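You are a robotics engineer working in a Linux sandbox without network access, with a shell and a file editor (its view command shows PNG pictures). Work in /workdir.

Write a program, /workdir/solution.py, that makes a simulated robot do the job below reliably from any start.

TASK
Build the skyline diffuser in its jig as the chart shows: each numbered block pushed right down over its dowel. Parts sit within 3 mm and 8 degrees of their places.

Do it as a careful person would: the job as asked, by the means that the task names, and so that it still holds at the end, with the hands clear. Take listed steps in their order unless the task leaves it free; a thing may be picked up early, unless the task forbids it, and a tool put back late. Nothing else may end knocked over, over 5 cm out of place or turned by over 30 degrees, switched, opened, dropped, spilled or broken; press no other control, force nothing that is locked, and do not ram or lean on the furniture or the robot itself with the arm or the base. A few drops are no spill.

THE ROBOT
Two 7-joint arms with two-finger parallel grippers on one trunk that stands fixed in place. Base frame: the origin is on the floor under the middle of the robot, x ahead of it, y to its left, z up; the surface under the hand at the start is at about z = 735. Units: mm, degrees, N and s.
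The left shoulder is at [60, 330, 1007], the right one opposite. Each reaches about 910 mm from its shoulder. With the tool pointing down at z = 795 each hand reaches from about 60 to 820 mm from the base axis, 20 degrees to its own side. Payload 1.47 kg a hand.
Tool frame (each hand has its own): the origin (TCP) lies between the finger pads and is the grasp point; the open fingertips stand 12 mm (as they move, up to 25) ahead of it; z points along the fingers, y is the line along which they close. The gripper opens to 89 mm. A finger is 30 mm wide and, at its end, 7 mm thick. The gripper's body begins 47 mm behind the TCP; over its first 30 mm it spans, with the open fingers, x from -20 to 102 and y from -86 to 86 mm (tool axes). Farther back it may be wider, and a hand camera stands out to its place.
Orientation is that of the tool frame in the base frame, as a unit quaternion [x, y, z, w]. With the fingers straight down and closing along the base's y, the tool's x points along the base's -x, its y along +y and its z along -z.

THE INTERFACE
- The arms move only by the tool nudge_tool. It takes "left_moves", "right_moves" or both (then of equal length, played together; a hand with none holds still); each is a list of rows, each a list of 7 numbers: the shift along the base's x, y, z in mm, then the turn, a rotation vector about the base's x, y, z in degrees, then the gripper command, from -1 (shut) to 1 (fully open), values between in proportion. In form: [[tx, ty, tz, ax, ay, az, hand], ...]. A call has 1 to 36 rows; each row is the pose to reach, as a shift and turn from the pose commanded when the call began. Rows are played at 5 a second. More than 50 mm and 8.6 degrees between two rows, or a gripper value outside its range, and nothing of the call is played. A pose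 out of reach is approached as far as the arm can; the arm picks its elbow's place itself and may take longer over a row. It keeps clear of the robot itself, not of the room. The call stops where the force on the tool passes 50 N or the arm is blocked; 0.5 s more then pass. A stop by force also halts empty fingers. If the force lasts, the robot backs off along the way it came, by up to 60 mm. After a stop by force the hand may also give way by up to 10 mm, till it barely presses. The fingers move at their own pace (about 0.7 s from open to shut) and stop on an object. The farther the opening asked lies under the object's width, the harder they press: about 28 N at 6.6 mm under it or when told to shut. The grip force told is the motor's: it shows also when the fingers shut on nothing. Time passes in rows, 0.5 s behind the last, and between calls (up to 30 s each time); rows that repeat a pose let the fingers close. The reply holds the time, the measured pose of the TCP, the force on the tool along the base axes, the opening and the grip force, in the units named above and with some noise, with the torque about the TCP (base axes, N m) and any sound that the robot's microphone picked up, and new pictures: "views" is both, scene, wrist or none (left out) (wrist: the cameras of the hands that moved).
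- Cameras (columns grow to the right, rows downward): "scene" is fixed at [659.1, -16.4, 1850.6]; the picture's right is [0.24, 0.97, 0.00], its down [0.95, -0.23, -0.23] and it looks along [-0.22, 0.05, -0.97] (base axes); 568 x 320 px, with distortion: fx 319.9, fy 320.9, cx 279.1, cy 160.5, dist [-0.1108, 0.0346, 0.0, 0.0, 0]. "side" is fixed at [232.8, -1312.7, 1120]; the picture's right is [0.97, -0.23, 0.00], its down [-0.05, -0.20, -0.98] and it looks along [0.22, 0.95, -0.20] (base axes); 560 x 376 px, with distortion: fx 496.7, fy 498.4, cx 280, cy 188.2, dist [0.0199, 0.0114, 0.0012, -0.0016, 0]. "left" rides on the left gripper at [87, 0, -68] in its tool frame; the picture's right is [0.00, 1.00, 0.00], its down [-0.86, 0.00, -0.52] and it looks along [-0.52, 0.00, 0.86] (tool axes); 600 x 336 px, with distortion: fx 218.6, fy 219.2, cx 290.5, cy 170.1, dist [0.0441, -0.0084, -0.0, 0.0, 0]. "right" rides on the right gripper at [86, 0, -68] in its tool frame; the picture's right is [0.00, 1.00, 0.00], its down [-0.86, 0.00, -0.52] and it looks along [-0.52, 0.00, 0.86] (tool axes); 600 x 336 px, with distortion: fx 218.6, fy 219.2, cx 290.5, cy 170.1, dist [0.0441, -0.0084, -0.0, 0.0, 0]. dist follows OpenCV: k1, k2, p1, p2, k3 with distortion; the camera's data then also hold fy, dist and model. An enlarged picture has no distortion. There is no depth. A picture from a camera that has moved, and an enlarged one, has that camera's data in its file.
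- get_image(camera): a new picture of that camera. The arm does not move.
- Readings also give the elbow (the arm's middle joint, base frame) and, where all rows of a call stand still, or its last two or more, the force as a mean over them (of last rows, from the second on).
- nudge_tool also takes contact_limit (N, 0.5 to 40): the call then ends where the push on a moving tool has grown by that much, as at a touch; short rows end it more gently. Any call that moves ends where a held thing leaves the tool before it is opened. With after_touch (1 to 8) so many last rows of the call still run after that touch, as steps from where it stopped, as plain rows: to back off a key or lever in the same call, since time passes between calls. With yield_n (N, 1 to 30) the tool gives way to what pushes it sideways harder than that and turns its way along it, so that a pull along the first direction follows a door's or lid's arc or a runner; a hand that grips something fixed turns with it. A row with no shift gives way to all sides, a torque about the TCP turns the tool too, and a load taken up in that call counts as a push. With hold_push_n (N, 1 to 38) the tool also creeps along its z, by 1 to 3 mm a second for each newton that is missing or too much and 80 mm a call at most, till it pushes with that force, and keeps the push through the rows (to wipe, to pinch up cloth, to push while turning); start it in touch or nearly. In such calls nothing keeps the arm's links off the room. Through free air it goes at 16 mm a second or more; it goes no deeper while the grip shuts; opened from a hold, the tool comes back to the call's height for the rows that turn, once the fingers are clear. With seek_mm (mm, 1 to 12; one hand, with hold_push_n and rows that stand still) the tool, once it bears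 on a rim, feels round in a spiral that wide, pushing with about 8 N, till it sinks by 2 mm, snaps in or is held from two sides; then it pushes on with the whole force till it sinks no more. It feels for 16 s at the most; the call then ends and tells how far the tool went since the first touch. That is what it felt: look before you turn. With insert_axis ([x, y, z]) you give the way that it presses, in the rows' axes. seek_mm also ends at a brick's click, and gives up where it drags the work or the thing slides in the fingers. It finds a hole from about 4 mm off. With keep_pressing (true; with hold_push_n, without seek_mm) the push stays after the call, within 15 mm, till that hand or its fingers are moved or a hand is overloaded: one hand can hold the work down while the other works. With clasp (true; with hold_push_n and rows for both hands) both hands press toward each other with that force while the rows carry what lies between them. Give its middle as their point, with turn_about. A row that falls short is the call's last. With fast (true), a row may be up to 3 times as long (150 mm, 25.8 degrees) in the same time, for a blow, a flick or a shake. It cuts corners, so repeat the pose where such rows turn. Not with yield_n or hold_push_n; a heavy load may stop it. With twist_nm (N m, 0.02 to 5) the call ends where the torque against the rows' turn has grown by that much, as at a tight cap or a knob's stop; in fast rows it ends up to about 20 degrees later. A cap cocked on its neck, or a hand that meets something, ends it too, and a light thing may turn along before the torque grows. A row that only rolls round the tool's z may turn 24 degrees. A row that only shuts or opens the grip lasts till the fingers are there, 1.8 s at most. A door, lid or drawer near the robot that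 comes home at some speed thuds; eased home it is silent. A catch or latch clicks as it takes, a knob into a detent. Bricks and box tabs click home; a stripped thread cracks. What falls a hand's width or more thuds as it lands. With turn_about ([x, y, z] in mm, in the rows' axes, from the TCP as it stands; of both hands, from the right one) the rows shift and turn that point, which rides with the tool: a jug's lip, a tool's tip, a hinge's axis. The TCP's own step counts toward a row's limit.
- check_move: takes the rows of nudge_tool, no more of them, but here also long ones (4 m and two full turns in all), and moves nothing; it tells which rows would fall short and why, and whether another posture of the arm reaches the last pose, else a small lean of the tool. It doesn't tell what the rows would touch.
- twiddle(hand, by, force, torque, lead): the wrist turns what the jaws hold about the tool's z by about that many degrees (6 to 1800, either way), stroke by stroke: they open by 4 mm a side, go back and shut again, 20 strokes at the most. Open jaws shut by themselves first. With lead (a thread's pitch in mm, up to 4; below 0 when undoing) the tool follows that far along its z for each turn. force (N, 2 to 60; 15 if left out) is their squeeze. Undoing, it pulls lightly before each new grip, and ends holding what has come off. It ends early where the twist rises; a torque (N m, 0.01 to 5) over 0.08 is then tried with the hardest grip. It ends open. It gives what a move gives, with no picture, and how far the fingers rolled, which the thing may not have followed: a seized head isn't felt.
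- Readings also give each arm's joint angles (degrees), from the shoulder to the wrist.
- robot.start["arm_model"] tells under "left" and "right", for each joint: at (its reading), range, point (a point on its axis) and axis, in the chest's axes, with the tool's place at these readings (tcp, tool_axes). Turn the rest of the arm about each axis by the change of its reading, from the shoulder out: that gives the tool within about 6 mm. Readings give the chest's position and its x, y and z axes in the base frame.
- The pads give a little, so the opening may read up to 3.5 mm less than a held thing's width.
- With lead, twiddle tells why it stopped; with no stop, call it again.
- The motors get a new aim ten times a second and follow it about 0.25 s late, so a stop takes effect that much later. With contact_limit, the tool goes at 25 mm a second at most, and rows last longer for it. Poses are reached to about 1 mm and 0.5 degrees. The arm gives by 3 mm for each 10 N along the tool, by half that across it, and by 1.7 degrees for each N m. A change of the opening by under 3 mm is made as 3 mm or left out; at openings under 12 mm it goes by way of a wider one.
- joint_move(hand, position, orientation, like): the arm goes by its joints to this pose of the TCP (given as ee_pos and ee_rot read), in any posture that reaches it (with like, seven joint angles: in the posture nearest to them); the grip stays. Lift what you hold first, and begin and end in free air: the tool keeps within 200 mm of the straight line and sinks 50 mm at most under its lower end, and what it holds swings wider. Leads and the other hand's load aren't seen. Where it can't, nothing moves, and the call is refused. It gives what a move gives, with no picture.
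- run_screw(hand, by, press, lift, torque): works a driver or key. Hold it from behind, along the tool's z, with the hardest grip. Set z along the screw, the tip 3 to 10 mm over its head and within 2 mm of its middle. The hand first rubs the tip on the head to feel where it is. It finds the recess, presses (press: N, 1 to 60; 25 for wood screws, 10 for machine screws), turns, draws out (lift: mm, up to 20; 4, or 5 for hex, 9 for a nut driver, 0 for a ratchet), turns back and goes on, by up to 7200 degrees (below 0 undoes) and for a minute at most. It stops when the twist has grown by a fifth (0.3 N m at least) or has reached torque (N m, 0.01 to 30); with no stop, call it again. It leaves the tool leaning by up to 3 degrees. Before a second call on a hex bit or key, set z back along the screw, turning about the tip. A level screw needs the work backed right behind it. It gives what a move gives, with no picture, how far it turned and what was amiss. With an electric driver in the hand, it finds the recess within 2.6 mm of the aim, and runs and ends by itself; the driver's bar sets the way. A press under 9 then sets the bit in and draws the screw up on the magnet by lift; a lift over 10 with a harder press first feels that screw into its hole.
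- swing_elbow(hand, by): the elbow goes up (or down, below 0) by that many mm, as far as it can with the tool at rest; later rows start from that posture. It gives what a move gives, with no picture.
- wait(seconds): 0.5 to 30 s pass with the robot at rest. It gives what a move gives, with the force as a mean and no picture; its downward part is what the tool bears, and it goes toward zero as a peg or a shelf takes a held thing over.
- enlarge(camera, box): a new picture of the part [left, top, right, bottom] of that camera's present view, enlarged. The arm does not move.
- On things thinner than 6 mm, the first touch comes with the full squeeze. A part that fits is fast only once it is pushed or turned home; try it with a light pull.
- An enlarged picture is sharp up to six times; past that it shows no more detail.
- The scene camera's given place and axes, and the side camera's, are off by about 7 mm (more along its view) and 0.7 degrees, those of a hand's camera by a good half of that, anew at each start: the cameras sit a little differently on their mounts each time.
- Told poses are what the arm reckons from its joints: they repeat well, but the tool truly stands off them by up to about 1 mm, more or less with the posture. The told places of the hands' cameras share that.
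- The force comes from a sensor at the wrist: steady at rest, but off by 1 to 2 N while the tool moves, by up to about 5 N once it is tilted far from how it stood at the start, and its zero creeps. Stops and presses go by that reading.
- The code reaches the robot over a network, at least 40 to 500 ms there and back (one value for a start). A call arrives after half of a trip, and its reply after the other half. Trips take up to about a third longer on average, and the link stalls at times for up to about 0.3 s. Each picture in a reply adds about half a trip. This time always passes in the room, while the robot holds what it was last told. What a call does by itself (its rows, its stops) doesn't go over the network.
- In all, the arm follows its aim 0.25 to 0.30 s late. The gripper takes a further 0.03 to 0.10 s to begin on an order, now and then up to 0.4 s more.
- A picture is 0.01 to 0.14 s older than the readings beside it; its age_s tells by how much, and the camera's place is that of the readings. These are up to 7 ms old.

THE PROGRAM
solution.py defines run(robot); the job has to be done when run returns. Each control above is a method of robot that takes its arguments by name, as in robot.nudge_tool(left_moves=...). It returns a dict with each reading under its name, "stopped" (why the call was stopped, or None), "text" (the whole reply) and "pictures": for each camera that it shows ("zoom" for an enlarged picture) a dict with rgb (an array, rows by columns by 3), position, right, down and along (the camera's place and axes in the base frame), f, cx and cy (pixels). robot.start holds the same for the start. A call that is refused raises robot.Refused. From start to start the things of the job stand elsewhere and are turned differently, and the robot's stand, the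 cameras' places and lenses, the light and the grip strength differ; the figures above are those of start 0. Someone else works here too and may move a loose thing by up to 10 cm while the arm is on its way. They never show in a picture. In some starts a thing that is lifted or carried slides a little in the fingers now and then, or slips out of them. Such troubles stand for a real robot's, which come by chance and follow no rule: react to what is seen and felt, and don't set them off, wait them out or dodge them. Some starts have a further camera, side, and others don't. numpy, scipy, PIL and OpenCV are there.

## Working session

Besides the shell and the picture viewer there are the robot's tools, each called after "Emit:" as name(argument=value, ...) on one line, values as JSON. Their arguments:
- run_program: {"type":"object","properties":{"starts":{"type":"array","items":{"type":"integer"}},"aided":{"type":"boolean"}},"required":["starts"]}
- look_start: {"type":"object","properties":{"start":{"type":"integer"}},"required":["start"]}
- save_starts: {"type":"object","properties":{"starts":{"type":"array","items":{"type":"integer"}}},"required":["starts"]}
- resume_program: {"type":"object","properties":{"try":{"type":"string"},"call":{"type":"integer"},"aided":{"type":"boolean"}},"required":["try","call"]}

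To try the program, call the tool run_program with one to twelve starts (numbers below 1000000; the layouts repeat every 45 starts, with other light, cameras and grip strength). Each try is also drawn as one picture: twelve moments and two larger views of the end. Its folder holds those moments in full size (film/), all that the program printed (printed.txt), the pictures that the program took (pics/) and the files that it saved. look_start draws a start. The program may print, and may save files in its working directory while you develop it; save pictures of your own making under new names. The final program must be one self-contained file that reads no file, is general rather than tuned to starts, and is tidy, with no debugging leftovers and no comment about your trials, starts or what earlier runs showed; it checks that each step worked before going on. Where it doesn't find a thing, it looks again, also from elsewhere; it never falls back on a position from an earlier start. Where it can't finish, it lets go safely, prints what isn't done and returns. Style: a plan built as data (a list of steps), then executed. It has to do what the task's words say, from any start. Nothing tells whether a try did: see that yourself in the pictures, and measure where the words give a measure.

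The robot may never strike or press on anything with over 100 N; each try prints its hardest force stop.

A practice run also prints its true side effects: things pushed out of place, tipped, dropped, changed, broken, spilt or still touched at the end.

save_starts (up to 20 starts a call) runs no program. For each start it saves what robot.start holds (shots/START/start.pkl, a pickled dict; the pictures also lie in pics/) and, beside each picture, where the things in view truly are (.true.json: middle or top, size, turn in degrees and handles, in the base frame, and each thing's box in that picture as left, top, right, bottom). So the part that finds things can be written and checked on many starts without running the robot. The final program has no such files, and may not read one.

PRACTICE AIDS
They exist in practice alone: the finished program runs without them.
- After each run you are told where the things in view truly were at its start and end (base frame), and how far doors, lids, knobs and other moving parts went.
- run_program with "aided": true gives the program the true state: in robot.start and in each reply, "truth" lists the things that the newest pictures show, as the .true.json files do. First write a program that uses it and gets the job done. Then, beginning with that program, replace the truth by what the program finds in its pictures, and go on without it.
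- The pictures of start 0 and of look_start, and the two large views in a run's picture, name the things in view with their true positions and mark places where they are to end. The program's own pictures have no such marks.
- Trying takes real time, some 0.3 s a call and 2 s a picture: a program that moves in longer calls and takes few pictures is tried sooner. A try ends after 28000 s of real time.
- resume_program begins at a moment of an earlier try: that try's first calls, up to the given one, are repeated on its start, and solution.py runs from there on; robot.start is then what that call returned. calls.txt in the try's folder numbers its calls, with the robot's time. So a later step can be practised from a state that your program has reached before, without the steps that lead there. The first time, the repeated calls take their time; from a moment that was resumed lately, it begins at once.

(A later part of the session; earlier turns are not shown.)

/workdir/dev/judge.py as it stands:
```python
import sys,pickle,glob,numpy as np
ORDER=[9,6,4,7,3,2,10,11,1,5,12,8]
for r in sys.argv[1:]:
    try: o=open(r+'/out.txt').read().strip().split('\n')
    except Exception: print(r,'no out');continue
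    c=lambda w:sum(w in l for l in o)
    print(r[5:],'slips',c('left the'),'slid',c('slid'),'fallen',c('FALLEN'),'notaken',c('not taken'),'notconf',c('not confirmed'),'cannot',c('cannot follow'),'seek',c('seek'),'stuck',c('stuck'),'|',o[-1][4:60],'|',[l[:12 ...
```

Emit:
run_program(starts=[154,155,156,157,158,159,160,161,162,163,164,165], aided=true)

```text
start 154: the program ran to its end; ended at 732 s after 419 calls; force stops 0; side effects: none; picture: runs/029_start154/film.png
truly, at the start (base frame, mm): birch diffuser block middle [623.0, 135.0, 790.0], turned 79.0 degrees; birch diffuser block middle [551.0, -6.0, 750.0], turned 158.0 degrees; walnut diffuser block middle [503.0, -132.0, 785.0], turned -28.0 degrees; cherry diffuser block middle [496.0, -230.0, 755.0], turned 66.0 degrees; oak diffuser block middle [652.0, -337.0, 780.0], turned -57.0 degrees; oak diffuser block middle [524.0, -479.0, 760.0], turned 55.0 degrees; oak diffuser block middle [733.0, 152.0, 800.0], turned -19.0 degrees; walnut diffuser block middle [751.0, 82.0, 805.0], turned 167.0 degrees; cherry diffuser block middle [667.0, 55.0, 795.0], turned 148.0 degrees; birch diffuser block middle [634.0, -424.0, 770.0], turned -175.0 degrees; walnut diffuser block middle [717.0, -410.0, 765.0], turned -68.0 degrees; cherry diffuser block middle [690.0, -562.0, 775.0], turned -155.0 degrees; diffuser board middle [655.0, -170.0, 747.0], turned -90.0 degrees; binding post pack middle [590.0, -805.0, 746.0], turned -86.0 degrees
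truly, at the end (base frame, mm): birch diffuser block middle [708.0, -108.0, 802.0], turned 90.0 degrees; birch diffuser block middle [624.0, -107.0, 762.0], turned 180.0 degrees; walnut diffuser block middle [624.0, -233.0, 797.0], turned 0.0 degrees; cherry diffuser block middle [666.0, -150.0, 767.0], turned 90.0 degrees; oak diffuser block middle [708.0, -233.0, 792.0], turned 1.0 degrees; oak diffuser block middle [666.0, -108.0, 772.0], turned 90.0 degrees; oak diffuser block middle [666.0, -233.0, 812.0], turned 1.0 degrees; walnut diffuser block middle [624.0, -191.0, 817.0], turned -180.0 degrees; cherry diffuser block middle [666.0, -191.0, 807.0], turned 180.0 degrees; birch diffuser block middle [624.0, -149.0, 782.0], turned 0.0 degrees; walnut diffuser block middle [708.0, -190.0, 777.0], turned 0.0 degrees; cherry diffuser block middle [708.0, -150.0, 787.0], turned -90.0 degrees
truly, parts that move: brown spares box inner wall turns from 90 (shut) to 0 (open) degrees: -0 at the start, -0 to -0 on the way, -0 at the end
419   inspect 12 [ 0.2 -0.8  2.7] 0.1
420 cpu 42 s, calls 420, test drops 0

start 155: the program ran to its end; ended at 981 s after 675 calls; force stops 0; side effects: none; picture: runs/029_start155/film.png
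truly, at the start (base frame, mm): birch diffuser block middle [441.0, 212.0, 790.0], turned -107.0 degrees; birch diffuser block middle [613.0, 91.0, 750.0], turned -157.0 degrees; walnut diffuser block middle [421.0, 99.0, 785.0], turned 169.0 degrees; cherry diffuser block middle [442.0, -318.0, 755.0], turned 135.0 degrees; oak diffuser block middle [432.0, -195.0, 780.0], turned 160.0 degrees; oak diffuser block middle [519.0, -417.0, 760.0], turned 173.0 degrees; oak diffuser block middle [601.0, 249.0, 800.0], turned 5.0 degrees; walnut diffuser block middle [631.0, 159.0, 805.0], turned -100.0 degrees; cherry diffuser block middle [694.0, 68.0, 795.0], turned -111.0 degrees; birch diffuser block middle [536.0, -253.0, 770.0], turned -161.0 degrees; walnut diffuser block middle [666.0, -285.0, 765.0], turned -119.0 degrees; cherry diffuser block middle [653.0, -449.0, 775.0], turned -139.0 degrees; diffuser board middle [605.0, -70.0, 747.0], turned -90.0 degrees
truly, at the end (base frame, mm): birch diffuser block middle [656.0, -7.0, 802.0], turned -89.0 degrees; birch diffuser block middle [573.0, -8.0, 762.0], turned -179.0 degrees; walnut diffuser block middle [575.0, -132.0, 797.0], turned -180.0 degrees; cherry diffuser block middle [615.0, -49.0, 767.0], turned -178.0 degrees; oak diffuser block middle [657.0, -131.0, 792.0], turned -180.0 degrees; oak diffuser block middle [615.0, -7.0, 772.0], turned -179.0 degrees; oak diffuser block middle [616.0, -132.0, 812.0], turned 1.0 degrees; walnut diffuser block middle [574.0, -91.0, 817.0], turned -90.0 degrees; cherry diffuser block middle [615.0, -91.0, 807.0], turned 90.0 degrees; birch diffuser block middle [574.0, -49.0, 782.0], turned 92.0 degrees; walnut diffuser block middle [657.0, -90.0, 777.0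], turned -89.0 degrees; cherry diffuser block middle [656.0, -49.0, 787.0], turned -88.0 degrees
truly, parts that move: brown spares box inner wall turns from 90 (shut) to 0 (open) degrees: -0 at the start, -0 to -0 on the way, -0 at the end
675 unwind right [-25. -50.  -0. 142.   6.  74. -26.]
676 cpu 65 s, calls 676, test drops 0

start 156: the program ran to its end; ended at 593 s after 307 calls; force stops 0; side effects: none; picture: runs/029_start156/film.png
truly, at the start (base frame, mm): birch diffuser block middle [548.0, 430.0, 790.0], turned -159.0 degrees; birch diffuser block middle [440.0, 281.0, 750.0], turned -102.0 degrees; walnut diffuser block middle [437.0, 200.0, 785.0], turned 51.0 degrees; cherry diffuser block middle [487.0, -150.0, 755.0], turned 163.0 degrees; oak diffuser block middle [509.0, -251.0, 780.0], turned 152.0 degrees; oak diffuser block middle [467.0, -340.0, 760.0], turned -138.0 degrees; oak diffuser block middle [667.0, 453.0, 800.0], turned 97.0 degrees; walnut diffuser block middle [640.0, 304.0, 805.0], turned 111.0 degrees; cherry diffuser block middle [628.0, 188.0, 795.0], turned -102.0 degrees; birch diffuser block middle [624.0, -132.0, 770.0], turned -21.0 degrees; walnut diffuser block middle [623.0, -235.0, 765.0], turned -97.0 degrees; cherry diffuser block middle [685.0, -215.0, 775.0], turned -77.0 degrees; diffuser board middle [605.0, 30.0, 747.0], turned -90.0 degrees
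truly, at the end (base frame, mm): birch diffuser block middle [658.0, 93.0, 802.0], turned -180.0 degrees; birch diffuser block middle [575.0, 93.0, 762.0], turned -179.0 degrees; walnut diffuser block middle [575.0, -32.0, 797.0], turned 90.0 degrees; cherry diffuser block middle [616.0, 52.0, 767.0], turned -179.0 degrees; oak diffuser block middle [658.0, -32.0, 792.0], turned -179.0 degrees; oak diffuser block middle [616.0, 93.0, 772.0], turned -88.0 degrees; oak diffuser block middle [616.0, -32.0, 812.0], turned 90.0 degrees; walnut diffuser block middle [575.0, 10.0, 817.0], turned 90.0 degrees; cherry diffuser block middle [616.0, 10.0, 807.0], turned -90.0 degrees; birch diffuser block middle [574.0, 52.0, 782.0], turned 1.0 degrees; walnut diffuser block middle [658.0, 10.0, 777.0], turned -89.0 degrees; cherry diffuser block middle [658.0, 52.0, 787.0], turned 0.0 degrees; binding post pack middle [540.0, -605.0, 746.0], turned -86.0 degrees
truly, parts that move: brown spares box inner wall turns from 90 (shut) to 0 (open) degrees: -0 at the start, -0 to -0 on the way, -0 at the end
307   inspect 12 [ 2.  -0.6  2.6] -0.7
308 cpu 24 s, calls 308, test drops 0

start 157: the program ran to its end; ended at 514 s after 278 calls; force stops 0; side effects: none; picture: runs/029_start157/film.png
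truly, at the start (base frame, mm): birch diffuser block middle [567.0, 367.0, 790.0], turned -152.0 degrees; birch diffuser block middle [587.0, 262.0, 750.0], turned -108.0 degrees; walnut diffuser block middle [493.0, 69.0, 785.0], turned 142.0 degrees; cherry diffuser block middle [722.0, -174.0, 755.0], turned -86.0 degrees; oak diffuser block middle [512.0, -249.0, 780.0], turned -67.0 degrees; oak diffuser block middle [586.0, -319.0, 760.0], turned 129.0 degrees; oak diffuser block middle [719.0, 376.0, 800.0], turned 95.0 degrees; walnut diffuser block middle [790.0, 239.0, 805.0], turned -118.0 degrees; cherry diffuser block middle [792.0, 123.0, 795.0], turned 71.0 degrees; birch diffuser block middle [515.0, -164.0, 770.0], turned 57.0 degrees; walnut diffuser block middle [619.0, -236.0, 765.0], turned 71.0 degrees; cherry diffuser block middle [720.0, -403.0, 775.0], turned -83.0 degrees; diffuser board middle [655.0, -20.0, 747.0], turned -90.0 degrees
truly, at the end (base frame, mm): birch diffuser block middle [707.0, 43.0, 802.0], turned -180.0 degrees; birch diffuser block middle [624.0, 43.0, 762.0], turned -90.0 degrees; walnut diffuser block middle [624.0, -82.0, 797.0], turned -178.0 degrees; cherry diffuser block middle [665.0, 2.0, 767.0], turned -89.0 degrees; oak diffuser block middle [707.0, -81.0, 792.0], turned -89.0 degrees; oak diffuser block middle [665.0, 43.0, 772.0], turned -179.0 degrees; oak diffuser block middle [666.0, -82.0, 812.0], turned 0.0 degrees; walnut diffuser block middle [623.0, -40.0, 817.0], turned -89.0 degrees; cherry diffuser block middle [665.0, -40.0, 807.0], turned 90.0 degrees; birch diffuser block middle [623.0, 1.0, 782.0], turned 90.0 degrees; walnut diffuser block middle [707.0, -40.0, 777.0], turned 91.0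 degrees; cherry diffuser block middle [707.0, 2.0, 787.0], turned 1.0 degrees
truly, parts that move: brown spares box inner wall turns from 90 (shut) to 0 (open) degrees: -0 at the start, -0 to -0 on the way, -0 at the end
278   inspect 12 [-1.3  0.5  1.4] 0.1
279 cpu 21 s, calls 279, test drops 0

start 158: the program ran to its end; ended at 556 s after 356 calls; force stops 0; side effects: none; picture: runs/029_start158/film.png
truly, at the start (base frame, mm): birch diffuser block middle [509.0, 208.0, 790.0], turned -163.0 degrees; birch diffuser block middle [396.0, 123.0, 750.0], turned -87.0 degrees; walnut diffuser block middle [428.0, -51.0, 785.0], turned -81.0 degrees; cherry diffuser block middle [384.0, -290.0, 755.0], turned -56.0 degrees; oak diffuser block middle [487.0, -287.0, 780.0], turned -88.0 degrees; oak diffuser block middle [461.0, -481.0, 760.0], turned -11.0 degrees; oak diffuser block middle [613.0, 295.0, 800.0], turned 156.0 degrees; walnut diffuser block middle [564.0, 85.0, 805.0], turned -67.0 degrees; cherry diffuser block middle [679.0, 156.0, 795.0], turned -19.0 degrees; birch diffuser block middle [620.0, -291.0, 770.0], turned -74.0 degrees; walnut diffuser block middle [550.0, -385.0, 765.0], turned -148.0 degrees; cherry diffuser block middle [572.0, -488.0, 775.0], turned 77.0 degrees; diffuser board middle [555.0, -120.0, 747.0], turned -90.0 degrees
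truly, at the end (base frame, mm): birch diffuser block middle [608.0, -57.0, 802.0], turned -180.0 degrees; birch diffuser block middle [525.0, -58.0, 762.0], turned -180.0 degrees; walnut diffuser block middle [524.0, -183.0, 797.0], turned -90.0 degrees; cherry diffuser block middle [566.0, -99.0, 767.0], turned -90.0 degrees; oak diffuser block middle [608.0, -183.0, 792.0], turned -90.0 degrees; oak diffuser block middle [566.0, -57.0, 772.0], turned 1.0 degrees; oak diffuser block middle [566.0, -183.0, 812.0], turned 90.0 degrees; walnut diffuser block middle [524.0, -141.0, 817.0], turned -90.0 degrees; cherry diffuser block middle [565.0, -141.0, 807.0], turned 1.0 degrees; birch diffuser block middle [524.0, -99.0, 782.0], turned -90.0 degrees; walnut diffuser block middle [608.0, -140.0, 777.0], turned -179.0 degrees; cherry diffuser block middle [608.0, -99.0, 787.0], turned 91.0 degrees
truly, parts that move: brown spares box inner wall turns from 90 (shut) to 0 (open) degrees: -0 at the start, -0 to -0 on the way, -0 at the end
356   inspect 12 [-0.3 -1.   2.2] -0.0
357 cpu 29 s, calls 357, test drops 0

start 159: the program ran to its end; ended at 537 s after 326 calls; force stops 0; side effects: none; picture: runs/029_start159/film.png
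truly, at the start (base frame, mm): birch diffuser block middle [448.0, 327.0, 790.0], turned 177.0 degrees; birch diffuser block middle [459.0, 119.0, 750.0], turned -69.0 degrees; walnut diffuser block middle [598.0, 141.0, 785.0], turned -132.0 degrees; cherry diffuser block middle [500.0, -242.0, 755.0], turned 82.0 degrees; oak diffuser block middle [417.0, -265.0, 780.0], turned 172.0 degrees; oak diffuser block middle [577.0, -245.0, 760.0], turned -80.0 degrees; oak diffuser block middle [642.0, 240.0, 800.0], turned 65.0 degrees; walnut diffuser block middle [554.0, 249.0, 805.0], turned -1.0 degrees; cherry diffuser block middle [684.0, 120.0, 795.0], turned -52.0 degrees; birch diffuser block middle [600.0, -154.0, 770.0], turned -3.0 degrees; walnut diffuser block middle [549.0, -324.0, 765.0], turned 146.0 degrees; cherry diffuser block middle [604.0, -433.0, 775.0], turned -2.0 degrees; diffuser board middle [555.0, -20.0, 747.0], turned -90.0 degrees; diffuser chart middle [797.0, -291.0, 868.0], turned -98.0 degrees; leaflet middle [841.0, 220.0, 868.0], turned 90.0 degrees
truly, at the end (base frame, mm): birch diffuser block middle [608.0, 43.0, 802.0], turned 180.0 degrees; birch diffuser block middle [524.0, 43.0, 762.0], turned -89.0 degrees; walnut diffuser block middle [524.0, -82.0, 797.0], turned -89.0 degrees; cherry diffuser block middle [566.0, 2.0, 767.0], turned 91.0 degrees; oak diffuser block middle [608.0, -82.0, 792.0], turned -179.0 degrees; oak diffuser block middle [566.0, 43.0, 772.0], turned -89.0 degrees; oak diffuser block middle [566.0, -82.0, 812.0], turned 0.0 degrees; walnut diffuser block middle [525.0, -40.0, 817.0], turned 0.0 degrees; cherry diffuser block middle [566.0, -40.0, 807.0], turned -90.0 degrees; birch diffuser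 block middle [524.0, 2.0, 782.0], turned 0.0 degrees; walnut diffuser block middle [608.0, -40.0, 777.0], turned -179.0 degrees; cherry diffuser block middle [608.0, 1.0, 787.0], turned 1.0 degrees; binding post pack middle [490.0, -655.0, 746.0], turned -86.0 degrees
truly, parts that move: brown spares box inner wall turns from 90 (shut) to 0 (open) degrees: -0 at the start, -0 to -0 on the way, -0 at the end
326   inspect 12 [0.6 0.3 1.1] 0.1
327 cpu 27 s, calls 327, test drops 0

start 160: the program ran to its end; ended at 495 s after 298 calls; force stops 0; side effects: none; picture: runs/029_start160/film.png
truly, at the start (base frame, mm): birch diffuser block middle [448.0, 156.0, 790.0], turned -103.0 degrees; birch diffuser block middle [486.0, 75.0, 750.0], turned 70.0 degrees; walnut diffuser block middle [409.0, 9.0, 785.0], turned -83.0 degrees; cherry diffuser block middle [431.0, -185.0, 755.0], turned -103.0 degrees; oak diffuser block middle [530.0, -413.0, 780.0], turned 97.0 degrees; oak diffuser block middle [499.0, -526.0, 760.0], turned -78.0 degrees; oak diffuser block middle [653.0, 209.0, 800.0], turned 85.0 degrees; walnut diffuser block middle [575.0, 64.0, 805.0], turned -52.0 degrees; cherry diffuser block middle [679.0, 4.0, 795.0], turned 169.0 degrees; birch diffuser block middle [555.0, -261.0, 770.0], turned -118.0 degrees; walnut diffuser block middle [630.0, -308.0, 765.0], turned 33.0 degrees; cherry diffuser block middle [587.0, -545.0, 775.0], turned -131.0 degrees; diffuser board middle [555.0, -120.0, 747.0], turned -90.0 degrees; leaflet middle [841.0, 120.0, 868.0], turned 90.0 degrees
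truly, at the end (base frame, mm): birch diffuser block middle [607.0, -59.0, 802.0], turned -90.0 degrees; birch diffuser block middle [524.0, -58.0, 762.0], turned -89.0 degrees; walnut diffuser block middle [524.0, -184.0, 797.0], turned -89.0 degrees; cherry diffuser block middle [565.0, -101.0, 767.0], turned -89.0 degrees; oak diffuser block middle [607.0, -184.0, 792.0], turned -180.0 degrees; oak diffuser block middle [565.0, -59.0, 772.0], turned 1.0 degrees; oak diffuser block middle [565.0, -183.0, 812.0], turned 90.0 degrees; walnut diffuser block middle [524.0, -142.0, 817.0], turned -90.0 degrees; cherry diffuser block middle [565.0, -141.0, 807.0], turned 180.0 degrees; birch diffuser block middle [523.0, -101.0, 782.0], turned -90.0 degrees; walnut diffuser block middle [607.0, -141.0, 777.0], turned 0.0 degrees; cherry diffuser block middle [607.0, -101.0, 787.0], turned -89.0 degrees
truly, parts that move: brown spares box inner wall turns from 90 (shut) to 0 (open) degrees: -0 at the start, -0 to -0 on the way, -0 at the end
298   inspect 12 [-0.4 -1.3  0.6] -0.3
299 cpu 30 s, calls 299, test drops 0

start 161: the program ran to its end; ended at 438 s after 261 calls; force stops 0; side effects: none; picture: runs/029_start161/film.png
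truly, at the start (base frame, mm): birch diffuser block middle [633.0, 383.0, 790.0], turned -111.0 degrees; birch diffuser block middle [515.0, 251.0, 750.0], turned -63.0 degrees; walnut diffuser block middle [621.0, 130.0, 785.0], turned -31.0 degrees; cherry diffuser block middle [528.0, -156.0, 755.0], turned -153.0 degrees; oak diffuser block middle [605.0, -264.0, 780.0], turned 137.0 degrees; oak diffuser block middle [554.0, -353.0, 760.0], turned -82.0 degrees; oak diffuser block middle [698.0, 300.0, 800.0], turned 135.0 degrees; walnut diffuser block middle [713.0, 119.0, 805.0], turned -77.0 degrees; cherry diffuser block middle [770.0, 240.0, 795.0], turned -99.0 degrees; birch diffuser block middle [721.0, -178.0, 770.0], turned 86.0 degrees; walnut diffuser block middle [734.0, -259.0, 765.0], turned -92.0 degrees; cherry diffuser block middle [725.0, -335.0, 775.0], turned 168.0 degrees; diffuser board middle [655.0, -20.0, 747.0], turned -90.0 degrees
truly, at the end (base frame, mm): birch diffuser block middle [707.0, 42.0, 802.0], turned -180.0 degrees; birch diffuser block middle [624.0, 43.0, 762.0], turned -91.0 degrees; walnut diffuser block middle [622.0, -82.0, 797.0], turned 0.0 degrees; cherry diffuser block middle [665.0, 1.0, 767.0], turned 180.0 degrees; oak diffuser block middle [706.0, -83.0, 792.0], turned 180.0 degrees; oak diffuser block middle [666.0, 43.0, 772.0], turned -90.0 degrees; oak diffuser block middle [665.0, -83.0, 812.0], turned 90.0 degrees; walnut diffuser block middle [623.0, -41.0, 817.0], turned -90.0 degrees; cherry diffuser block middle [664.0, -41.0, 807.0], turned -90.0 degrees; birch diffuser block middle [624.0, 1.0, 782.0], turned 90.0 degrees; walnut diffuser block middle [706.0, -41.0, 777.0], turned 180.0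 degrees; cherry diffuser block middle [707.0, 0.0, 787.0], turned -90.0 degrees
261   inspect 12 [-0.7  0.1  0.7] -0.2
262 cpu 20 s, calls 262, test drops 0

start 162: the program ran to its end; ended at 1125 s after 621 calls; force stops 0; side effects: none; picture: runs/029_start162/film.png
truly, at the start (base frame, mm): birch diffuser block middle [530.0, 320.0, 790.0], turned -66.0 degrees; birch diffuser block middle [635.0, 262.0, 750.0], turned -89.0 degrees; walnut diffuser block middle [598.0, 166.0, 785.0], turned -80.0 degrees; cherry diffuser block middle [629.0, -176.0, 755.0], turned 179.0 degrees; oak diffuser block middle [530.0, -167.0, 780.0], turned -122.0 degrees; oak diffuser block middle [750.0, -382.0, 760.0], turned -56.0 degrees; oak diffuser block middle [744.0, 318.0, 800.0], turned -69.0 degrees; walnut diffuser block middle [720.0, 148.0, 805.0], turned -94.0 degrees; cherry diffuser block middle [837.0, 74.0, 795.0], turned -13.0 degrees; birch diffuser block middle [766.0, -196.0, 770.0], turned 52.0 degrees; walnut diffuser block middle [804.0, -297.0, 765.0], turned -125.0 degrees; cherry diffuser block middle [660.0, -296.0, 775.0], turned 84.0 degrees; diffuser board middle [705.0, -20.0, 747.0], turned -90.0 degrees
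truly, at the end (base frame, mm): birch diffuser block middle [756.0, 43.0, 802.0], turned 2.0 degrees; birch diffuser block middle [673.0, 42.0, 762.0], turned 2.0 degrees; walnut diffuser block middle [674.0, -82.0, 797.0], turned -89.0 degrees; cherry diffuser block middle [715.0, 1.0, 767.0], turned -179.0 degrees; oak diffuser block middle [757.0, -81.0, 792.0], turned -90.0 degrees; oak diffuser block middle [715.0, 43.0, 772.0], turned 1.0 degrees; oak diffuser block middle [716.0, -82.0, 812.0], turned -90.0 degrees; walnut diffuser block middle [673.0, -41.0, 817.0], turned -89.0 degrees; cherry diffuser block middle [715.0, -40.0, 807.0], turned 0.0 degrees; birch diffuser block middle [673.0, 1.0, 782.0], turned 1.0 degrees; walnut diffuser block middle [757.0, -40.0, 777.0], turned 1.0 degrees; cherry diffuser block middle [756.0, 2.0, 787.0], turned 91.0 degrees
truly, parts that move: brown spares box inner wall turns from 90 (shut) to 0 (open) degrees: -0 at the start, -0 to -0 on the way, -0 at the end; brown spares box right front ear turns from 90 (shut) to 0 (open) degrees: -0 at the start, -0 to -0 on the way, -0 at the end; brown spares box wall top turns from 90 (shut) to 0 (open) degrees: -0 at the start, -0 to -0 on the way, -0 at the end; brown spares box front wall turns from 90 (shut) to 0 (open) degrees: -0 at the start, -0 to -0 on the way, -0 at the end; brown spares box right side turns from 90 (shut) to 0 (open) degrees: 0 at the start, 0 to 0 on the way, 0 at the end
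621   inspect 12 [-2.1  0.2  0.6] 0.4
622 cpu 54 s, calls 622, test drops 0

start 163: the program ran to its end; ended at 469 s after 274 calls; force stops 0; side effects: none; picture: runs/029_start163/film.png
truly, at the start (base frame, mm): birch diffuser block middle [414.0, 321.0, 790.0], turned -118.0 degrees; birch diffuser block middle [445.0, 237.0, 750.0], turned -124.0 degrees; walnut diffuser block middle [424.0, 133.0, 785.0], turned 31.0 degrees; cherry diffuser block middle [417.0, -86.0, 755.0], turned -11.0 degrees; oak diffuser block middle [548.0, -148.0, 780.0], turned -104.0 degrees; oak diffuser block middle [387.0, -379.0, 760.0], turned 38.0 degrees; oak diffuser block middle [606.0, 360.0, 800.0], turned 137.0 degrees; walnut diffuser block middle [528.0, 313.0, 805.0], turned -92.0 degrees; cherry diffuser block middle [640.0, 227.0, 795.0], turned -57.0 degrees; birch diffuser block middle [637.0, -144.0, 770.0], turned 62.0 degrees; walnut diffuser block middle [564.0, -254.0, 765.0], turned -88.0 degrees; cherry diffuser block middle [442.0, -292.0, 775.0], turned -128.0 degrees; diffuser board middle [555.0, 30.0, 747.0], turned -90.0 degrees; diffuser chart middle [797.0, -180.0, 868.0], turned -92.0 degrees
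truly, at the end (base frame, mm): birch diffuser block middle [608.0, 93.0, 802.0], turned -180.0 degrees; birch diffuser block middle [525.0, 92.0, 762.0], turned -89.0 degrees; walnut diffuser block middle [524.0, -32.0, 797.0], turned 0.0 degrees; cherry diffuser block middle [566.0, 51.0, 767.0], turned 1.0 degrees; oak diffuser block middle [608.0, -32.0, 792.0], turned -90.0 degrees; oak diffuser block middle [566.0, 93.0, 772.0], turned 0.0 degrees; oak diffuser block middle [566.0, -32.0, 812.0], turned 91.0 degrees; walnut diffuser block middle [524.0, 9.0, 817.0], turned -90.0 degrees; cherry diffuser block middle [566.0, 9.0, 807.0], turned -90.0 degrees; birch diffuser block middle [524.0, 52.0, 782.0], turned 90.0 degrees; walnut diffuser block middle [608.0, 9.0, 777.0], turned -90.0 degrees; cherry diffuser block middle [608.0, 51.0, 787.0], turned -90.0 degrees; binding post pack middle [490.0, -605.0, 746.0], turned -86.0 degrees
truly, parts that move: brown spares box inner wall turns from 90 (shut) to 0 (open) degrees: -0 at the start, -0 to -0 on the way, -0 at the end; brown spares box wall top turns from 90 (shut) to 0 (open) degrees: -0 at the start, -0 to -0 on the way, -0 at the end
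274   inspect 12 [ 1.4 -0.4  2.2] -0.3
275 cpu 23 s, calls 275, test drops 0

start 164: the program ran to its end; ended at 483 s after 272 calls; force stops 0; side effects: none; picture: runs/029_start164/film.png
truly, at the start (base frame, mm): birch diffuser block middle [527.0, 342.0, 790.0], turned -123.0 degrees; birch diffuser block middle [468.0, 233.0, 750.0], turned 105.0 degrees; walnut diffuser block middle [418.0, 89.0, 785.0], turned 84.0 degrees; cherry diffuser block middle [534.0, -193.0, 755.0], turned 13.0 degrees; oak diffuser block middle [383.0, -164.0, 780.0], turned 54.0 degrees; oak diffuser block middle [530.0, -448.0, 760.0], turned -177.0 degrees; oak diffuser block middle [682.0, 313.0, 800.0], turned 9.0 degrees; walnut diffuser block middle [548.0, 182.0, 805.0], turned 171.0 degrees; cherry diffuser block middle [645.0, 160.0, 795.0], turned 71.0 degrees; birch diffuser block middle [630.0, -204.0, 770.0], turned -106.0 degrees; walnut diffuser block middle [577.0, -271.0, 765.0], turned -62.0 degrees; cherry diffuser block middle [452.0, -332.0, 775.0], turned -61.0 degrees; diffuser board middle [555.0, -20.0, 747.0], turned -90.0 degrees
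truly, at the end (base frame, mm): birch diffuser block middle [608.0, 43.0, 802.0], turned 180.0 degrees; birch diffuser block middle [525.0, 43.0, 762.0], turned 90.0 degrees; walnut diffuser block middle [525.0, -82.0, 797.0], turned 90.0 degrees; cherry diffuser block middle [566.0, 2.0, 767.0], turned 1.0 degrees; oak diffuser block middle [608.0, -82.0, 792.0], turned 91.0 degrees; oak diffuser block middle [566.0, 43.0, 772.0], turned -90.0 degrees; oak diffuser block middle [566.0, -82.0, 812.0], turned 0.0 degrees; walnut diffuser block middle [525.0, -40.0, 817.0], turned -180.0 degrees; cherry diffuser block middle [566.0, -40.0, 807.0], turned 90.0 degrees; birch diffuser block middle [525.0, 2.0, 782.0], turned -90.0 degrees; walnut diffuser block middle [608.0, -40.0, 777.0], turned -89.0 degrees; cherry diffuser block middle [608.0, 2.0, 787.0], turned 1.0 degrees; binding post pack middle [490.0, -655.0, 746.0], turned -86.0 degrees
truly, parts that move: brown spares box inner wall turns from 90 (shut) to 0 (open) degrees: -0 at the start, -0 to -0 on the way, -0 at the end; brown spares box wall top turns from 90 (shut) to 0 (open) degrees: -0 at the start, -0 to -0 on the way, -0 at the end
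272   inspect 12 [1.  0.8 1.1] -0.3
273 cpu 22 s, calls 273, test drops 0

start 165: the program ran to its end; ended at 784 s after 472 calls; force stops 0; side effects: none; picture: runs/029_start165/film.png
truly, at the start (base frame, mm): birch diffuser block middle [438.0, 323.0, 790.0], turned 178.0 degrees; birch diffuser block middle [405.0, 201.0, 750.0], turned 115.0 degrees; walnut diffuser block middle [363.0, 132.0, 785.0], turned -173.0 degrees; cherry diffuser block middle [471.0, -190.0, 755.0], turned 168.0 degrees; oak diffuser block middle [374.0, -187.0, 780.0], turned 65.0 degrees; oak diffuser block middle [357.0, -334.0, 760.0], turned -95.0 degrees; oak diffuser block middle [639.0, 342.0, 800.0], turned -9.0 degrees; walnut diffuser block middle [510.0, 147.0, 805.0], turned -62.0 degrees; cherry diffuser block middle [633.0, 53.0, 795.0], turned 125.0 degrees; birch diffuser block middle [588.0, -160.0, 770.0], turned -145.0 degrees; walnut diffuser block middle [506.0, -276.0, 765.0], turned 119.0 degrees; cherry diffuser block middle [630.0, -351.0, 775.0], turned -79.0 degrees; diffuser board middle [505.0, -20.0, 747.0], turned -90.0 degrees
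truly, at the end (base frame, mm): birch diffuser block middle [557.0, 43.0, 802.0], turned -179.0 degrees; birch diffuser block middle [474.0, 43.0, 762.0], turned 90.0 degrees; walnut diffuser block middle [474.0, -82.0, 797.0], turned -180.0 degrees; cherry diffuser block middle [516.0, 2.0, 767.0], turned -180.0 degrees; oak diffuser block middle [558.0, -82.0, 792.0], turned 90.0 degrees; oak diffuser block middle [516.0, 43.0, 772.0], turned -179.0 degrees; oak diffuser block middle [516.0, -82.0, 812.0], turned 0.0 degrees; walnut diffuser block middle [474.0, -40.0, 817.0], turned -90.0 degrees; cherry diffuser block middle [516.0, -40.0, 807.0], turned 90.0 degrees; birch diffuser block middle [474.0, 2.0, 782.0], turned -179.0 degrees; walnut diffuser block middle [558.0, -40.0, 777.0], turned 0.0 degrees; cherry diffuser block middle [558.0, 1.0, 787.0], turned -90.0 degrees; binding post pack middle [440.0, -655.0, 746.0], turned -86.0 degrees
truly, parts that move: brown spares box inner wall turns from 90 (shut) to 0 (open) degrees: -0 at the start, -0 to -0 on the way, -0 at the end; brown spares box wall top turns from 90 (shut) to 0 (open) degrees: -0 at the start, -0 to -0 on the way, -0 at the end
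472   inspect 12 [ 0.4 -0.2  1.4] -0.1
473 cpu 40 s, calls 473, test drops 0
```

```bash
cd /workdir && python3 dev/judge.py runs/029_* | cut -c1-200; for s in 155 162; do echo == $s; grep -v "inspect\|unwind\|is off by\|truth\|as known" runs/029_start$s/out.txt | cut -c1-140; done
```

```text
029_start154 slips 2 slid 2 fallen 1 notaken 1 notconf 1 cannot 0 seek 0 stuck 0 | cpu 42 s, calls 420, test drops 0 | []
029_start155 slips 6 slid 5 fallen 4 notaken 1 notconf 0 cannot 0 seek 3 stuck 0 | cpu 65 s, calls 676, test drops 0 | []
029_start156 slips 1 slid 3 fallen 0 notaken 0 notconf 0 cannot 0 seek 1 stuck 0 | cpu 24 s, calls 308, test drops 0 | []
029_start157 slips 0 slid 0 fallen 0 notaken 0 notconf 0 cannot 0 seek 0 stuck 0 | cpu 21 s, calls 279, test drops 0 | []
029_start158 slips 1 slid 2 fallen 1 notaken 0 notconf 0 cannot 0 seek 0 stuck 0 | cpu 29 s, calls 357, test drops 0 | []
029_start159 slips 3 slid 1 fallen 0 notaken 0 notconf 0 cannot 0 seek 0 stuck 0 | cpu 27 s, calls 327, test drops 0 | []
029_start160 slips 0 slid 3 fallen 0 notaken 0 notconf 0 cannot 0 seek 1 stuck 0 | cpu 30 s, calls 299, test drops 0 | []
029_start161 slips 0 slid 0 fallen 0 notaken 0 notconf 0 cannot 0 seek 0 stuck 0 | cpu 20 s, calls 262, test drops 0 | []
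029_start162 slips 2 slid 4 fallen 4 notaken 0 notconf 0 cannot 0 seek 0 stuck 1 | cpu 54 s, calls 622, test drops 0 | []
029_start163 slips 0 slid 0 fallen 0 notaken 0 notconf 0 cannot 0 seek 0 stuck 0 | cpu 23 s, calls 275, test drops 0 | []
029_start164 slips 0 slid 0 fallen 0 notaken 0 notconf 0 cannot 0 seek 0 stuck 0 | cpu 22 s, calls 273, test drops 0 | []
029_start165 slips 2 slid 2 fallen 2 notaken 1 notconf 1 cannot 0 seek 1 stuck 0 | cpu 40 s, calls 473, test drops 0 | []
== 155
 23 left board [616.7 -70.3 747. ] [ 0.    0.   -0.04] mount [-6.5  2.7  1.1] [-0.28 -0.31 -0.41]
 40 right board [616.8 -68.9 747.2] [0.   0.   0.68] mount [-2.7  1.2 12.1] [-0.24  0.74 -0.87]
 68 move 1 left cost 32 lean 30>30 from [612.  89. 750.] [0. 0. 1.] to [574.  -6. 762.] [0. 0. 1.]
 81   slid [-2.4  0.   4.5] -0.9
 85 move 2 right cost 9 lean 0>0 from [ 445. -322.  755.] [0. 0. 1.] to [617. -48. 767.] [0. 0. 1.]
 99   again from 8.7
101   seek from 8.3
106 move 3 right cost 28 lean 15>15 from [ 524. -420.  760.] [0. 0. 1.] to [616.  -6. 772.] [0. 0. 1.]
122 move 4 right cost 3 lean 15>15 from [ 670. -286.  765.] [0. 0. 1.] to [659. -89. 777.] [0. 0. 1.]
135   again from 9.6
137   seek from 9.3
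142 move 5 right cost 2 lean 0>0 from [ 536. -252.  770.] [0. 0. 1.] to [575. -48. 782.] [0. 0. 1.]
152 Block 5: stopped in row 5 (right hand): the held thing left the tool; the commanded pose is now the measured one
170 move 5 right cost 2 lean 0>0 from [ 545. -250.  770.] [0. 0. 1.] to [575. -48. 782.] [0. 0. 1.]
173 moved 5 [ 545. -250.  770.] [ 485. -245.  770.] 188
173 move 5 right cost 3 lean 0>0 from [ 485. -245.  770.] [0. 0. 1.] to [575. -48. 782.] [0. 0. 1.]
176 move 5 right cost 3 lean 0>0 from [ 472. -244.  770.] [0. 0. 1.] to [575. -48. 782.] [0. 0. 1.]
184   not taken 5 False 58.3
186 move 5 right cost 4 lean 0>0 from [ 472. -244.  770.] [0. 0. 1.] to [575. -48. 782.] [0. 0. 1.]
204 move 6 right cost 4 lean 15>15 from [ 655. -451.  775.] [0. 0. 1.] to [659. -47. 787.] [0. 0. 1.]
214 Block 6: stopped in row 7 (right hand): the held thing left the tool; the commanded pose is now the measured one
249 FALLEN [6]
271   fit 6 [ 584.1 -360.   753.6] [-0.91  0.4   0.  ] up [-1.   -0.03  0.  ] shares 0.92 0.01 -0.07
271 move 6 right cost 13 lean 45>45 from [ 584. -360.  755.] [-0.9  0.4  0. ] to [ 504. -347.  775.] [0. 0. 1.]
283 move 6 right cost 4 lean 15>15 from [ 506. -350.  775.] [0. 0. 1.] to [659. -47. 787.] [0. 0. 1.]
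297   slid [-1.7  0.   3.3] 1.6
298   again from 15.9
300   slid [-1.3  0.1  4.1] 0.0
300   seek from 9.6
302   slid [ 0.6 -0.1 -0.5] -2.1
306 move 7 right cost 2 lean 0>0 from [ 433. -195.  780.] [0. 0. 1.] to [ 660. -131.  792.] [0. 0. 1.]
319   again from 8.2
323 move 8 right cost 2 lean 0>0 from [422.  99. 785.] [0. 0. 1.] to [ 576. -132.  797.] [0. 0. 1.]
339 move 9 right cost 7 lean 30>30 from [441. 212. 790.] [0. 0. 1.] to [658.  -5. 802.] [0. 0. 1.]
352   again from 9.7
356 move 10 left cost 6 lean 15>15 from [696.  69. 795.] [0. 0. 1.] to [617. -90. 807.] [0. 0. 1.]
367 Block 10: stopped in row 7 (left hand): the held thing left the tool; the commanded pose is now the measured one
402 FALLEN [10]
420   fit 10 [719.4 163.8 755.6] [-0.18  0.98 -0.01] up [-1.   -0.   -0.01] shares 0.82 0.00 -0.08
420 move 10 left cost 43 lean 60>30 from [719. 164. 755.] [-0.2  1.   0. ] to [460. 143. 795.] [0. 0. 1.]
428 Block 10: stopped in row 19 (left hand): the held thing left the tool; the commanded pose is now the measured one
463 FALLEN [10]
485   fit 10 [548.9 235.  755.2] [-0.1   1.   -0.01] up [-1.    0.01 -0.01] shares 0.75 0.00 -0.07
485 move 11 left cost 1 lean 0>0 from [603. 249. 800.] [0. 0. 1.] to [460. 108. 800.] [0. 0. 1.]
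500 move 10 left cost 16 lean 30>60 from [549. 235. 755.] [-0.1  1.   0. ] to [497. 249. 795.] [0. 0. 1.]
508 Block 10: stopped in row 12 (left hand): the held thing left the tool; the commanded pose is now the measured one
544 FALLEN [10]
565   fit 10 [546.7 233.1 755.6] [ 0.29  0.96 -0.01] up [-1.    0.   -0.01] shares 0.93 0.00 -0.10
565 move 10 left cost 13 lean 30>60 from [547. 233. 755.] [0.3 1.  0. ] to [497. 249. 795.] [0. 0. 1.]
575   slid [ 1.4 -0.8  0.4] -0.2
579 move 10 left cost 6 lean 15>15 from [498. 248. 795.] [0. 0. 1.] to [617. -90. 807.] [0. 0. 1.]
591 Block 10: stopped in row 5 (left hand): the held thing left the tool; the commanded pose is now the measured one
610 move 10 left cost 6 lean 15>15 from [506. 246. 795.] [0. 0. 1.] to [617. -90. 807.] [0. 0. 1.]
624   again from 8.1
629 move 11 right cost 8 lean 0>0 from [462. 107. 800.] [0. 0. 1.] to [ 618. -132.  812.] [0. 0. 1.]
646 move 12 left cost 8 lean 30>30 from [632. 159. 805.] [0. 0. 1.] to [575. -90. 817.] [0. 0. 1.]
676 cpu 65 s, calls 676, test drops 0
== 162
 23 left board [716.7 -20.6 747.3] [0.   0.   1.71] mount [-1.1 -2.2  2.7] [-0.01  1.19 -1.97]
 40 right board [715.4 -18.9 746.9] [0.   0.   1.29] mount [-3.3 -3.5 -3.7] [-0.17  0.44 -0.97]
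 62 move 1 left cost 30 lean 15>15 from [636. 259. 750.] [0. 0. 1.] to [672.  43. 762.] [0. 0. 1.]
 74   slid [-0.7  0.   1.3] 2.0
 78 move 2 right cost 18 lean 15>15 from [ 625. -179.  755.] [0. 0. 1.] to [715.   2. 767.] [0. 0. 1.]
 93   again from 6.9
 97 move 3 right cost 46 lean 30>30 from [ 751. -385.  760.] [0. 0. 1.] to [714.  44. 772.] [0. 0. 1.]
113 move 4 right cost 11 lean 45>45 from [ 803. -295.  765.] [0. 0. 1.] to [758. -39. 777.] [0. 0. 1.]
123 Block 4: stopped in row 5 (right hand): the held thing left the tool; the commanded pose is now the measured one
135 moved 10 [830.  73. 795.] [845.  76. 795.] 384
145 moved 7 [ 542. -178.  780.] [ 524. -170.  780.] 466
158 FALLEN [4]
167   fit 4 [1004.7  268.2  756.4] [ 0.69 -0.73 -0.04] up [-0.98 -0.2  -0.04] shares 0.63 0.00 0.34
173   fit 4 [988.1  55.8 758.5] [ 0.44 -0.88 -0.18] up [-0.98 -0.11 -0.18] shares 0.55 0.00 0.25
192   fit 4 [ 639.  -647.9  753.2] [-0.05 -1.   -0.  ] up [-1.   -0.01 -0.  ] shares 0.51 0.33 0.14
204   fit 4 [ 862.5 -240.4  754.6] [-0.01  1.    0.01] up [-0.99 -0.11  0.01] shares 0.51 0.02 -0.00
204   MEANS (2, ['pull', 'wipe'], False)
204 DRAG wipe 4 right cost 68 lean 45>45 from [ 863. -240.  755.] [-0.  1.  0.] to [ 795. -349.  757.] [-0.  1.  0.]
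214   dragged to [-0.2 -1.3 -4.2]
251 FALLEN [4]
270   fit 4 [ 782.4 -352.   754.1] [0.05 1.   0.03] up [-1.   -0.02  0.03] shares 0.80 0.07 -0.02
270   MEANS (2, ['pull', 'wipe'], False)
270 DRAG wipe 4 right cost 79 lean 20>20 from [ 782. -352.  755.] [0.1 1.  0. ] to [ 546. -389.  755.] [0.1 1.  0. ]
284   dragged to [-1.2  0.2 -1.8]
320 FALLEN [4]
323   fit 4 [989.9  53.3 760.5] [ 0.17  0.92 -0.35] up [-0.94  0.04 -0.35] shares 0.96 0.00 0.29
346   fit 4 [ 538.9 -389.5  753.5] [0.07 1.   0.02] up [-1.   -0.01  0.02] shares 0.81 0.07 -0.06
346 move 4 right cost 12 lean 45>45 from [ 539. -389.  755.] [0.1 1.  0. ] to [ 546. -389.  765.] [0. 0. 1.]
358 move 4 right cost 9 lean 30>30 from [ 546. -389.  765.] [0. 0. 1.] to [758. -39. 777.] [0. 0. 1.]
370 Block 4: stopped in row 4 (right hand): the held thing left the tool; the commanded pose is now the measured one
393 moved 7 [ 542. -179.  780.] [ 524. -169.  780.] 464
406 FALLEN [4]
428   fit 4 [ 588.6 -398.1  753.8] [ 1.   -0.06 -0.01] up [-1.    0.04 -0.01] shares 0.82 0.04 -0.08
428 move 4 right cost 21 lean 30>60 from [ 589. -398.  755.] [ 1.  -0.1  0. ] to [ 546. -389.  765.] [0. 0. 1.]
437   slid [ 1.5  0.5 -0.3] -0.2
441 move 4 right cost 8 lean 30>30 from [ 547. -390.  765.] [0. 0. 1.] to [758. -39. 777.] [0. 0. 1.]
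454   again from 6.6
459 move 5 right cost 8 lean 30>30 from [ 774. -198.  770.] [0. 0. 1.] to [673.   1. 782.] [0. 0. 1.]
475 move 6 right cost 35 lean 45>45 from [ 659. -294.  775.] [0. 0. 1.] to [757.   3. 787.] [0. 0. 1.]
491 move 7 right cost 14 lean 30>30 from [ 529. -166.  780.] [0. 0. 1.] to [759. -81. 792.] [0. 0. 1.]
507 move 8 right cost 6 lean 30>30 from [598. 166. 785.] [0. 0. 1.] to [675. -83. 797.] [0. 0. 1.]
523 move 9 left cost 17 lean 30>30 from [527. 318. 790.] [0. 0. 1.] to [756.  45. 802.] [0. 0. 1.]
540 move 10 left cost 15 lean 45>45 from [837.  76. 795.] [0. 0. 1.] to [716. -40. 807.] [0. 0. 1.]
556 move 11 left cost 69 lean 60>60 from [741. 321. 800.] [0. 0. 1.] to [717. -82. 812.] [0. 0. 1.]
570   slid [ 0.2 -0.1  0.1] -1.1
570   stuck at 88.7
576 move 11 right cost 29 lean 45>45 from [713. -84. 812.] [0. 0. 1.] to [717. -82. 812.] [0. 0. 1.]
594 move 12 left cost 8 lean 30>30 from [720. 150. 805.] [0. 0. 1.] to [674. -41. 817.] [0. 0. 1.]
607   slid [-1.8  0.   3.2] -0.1
622 cpu 54 s, calls 622, test drops 0
```

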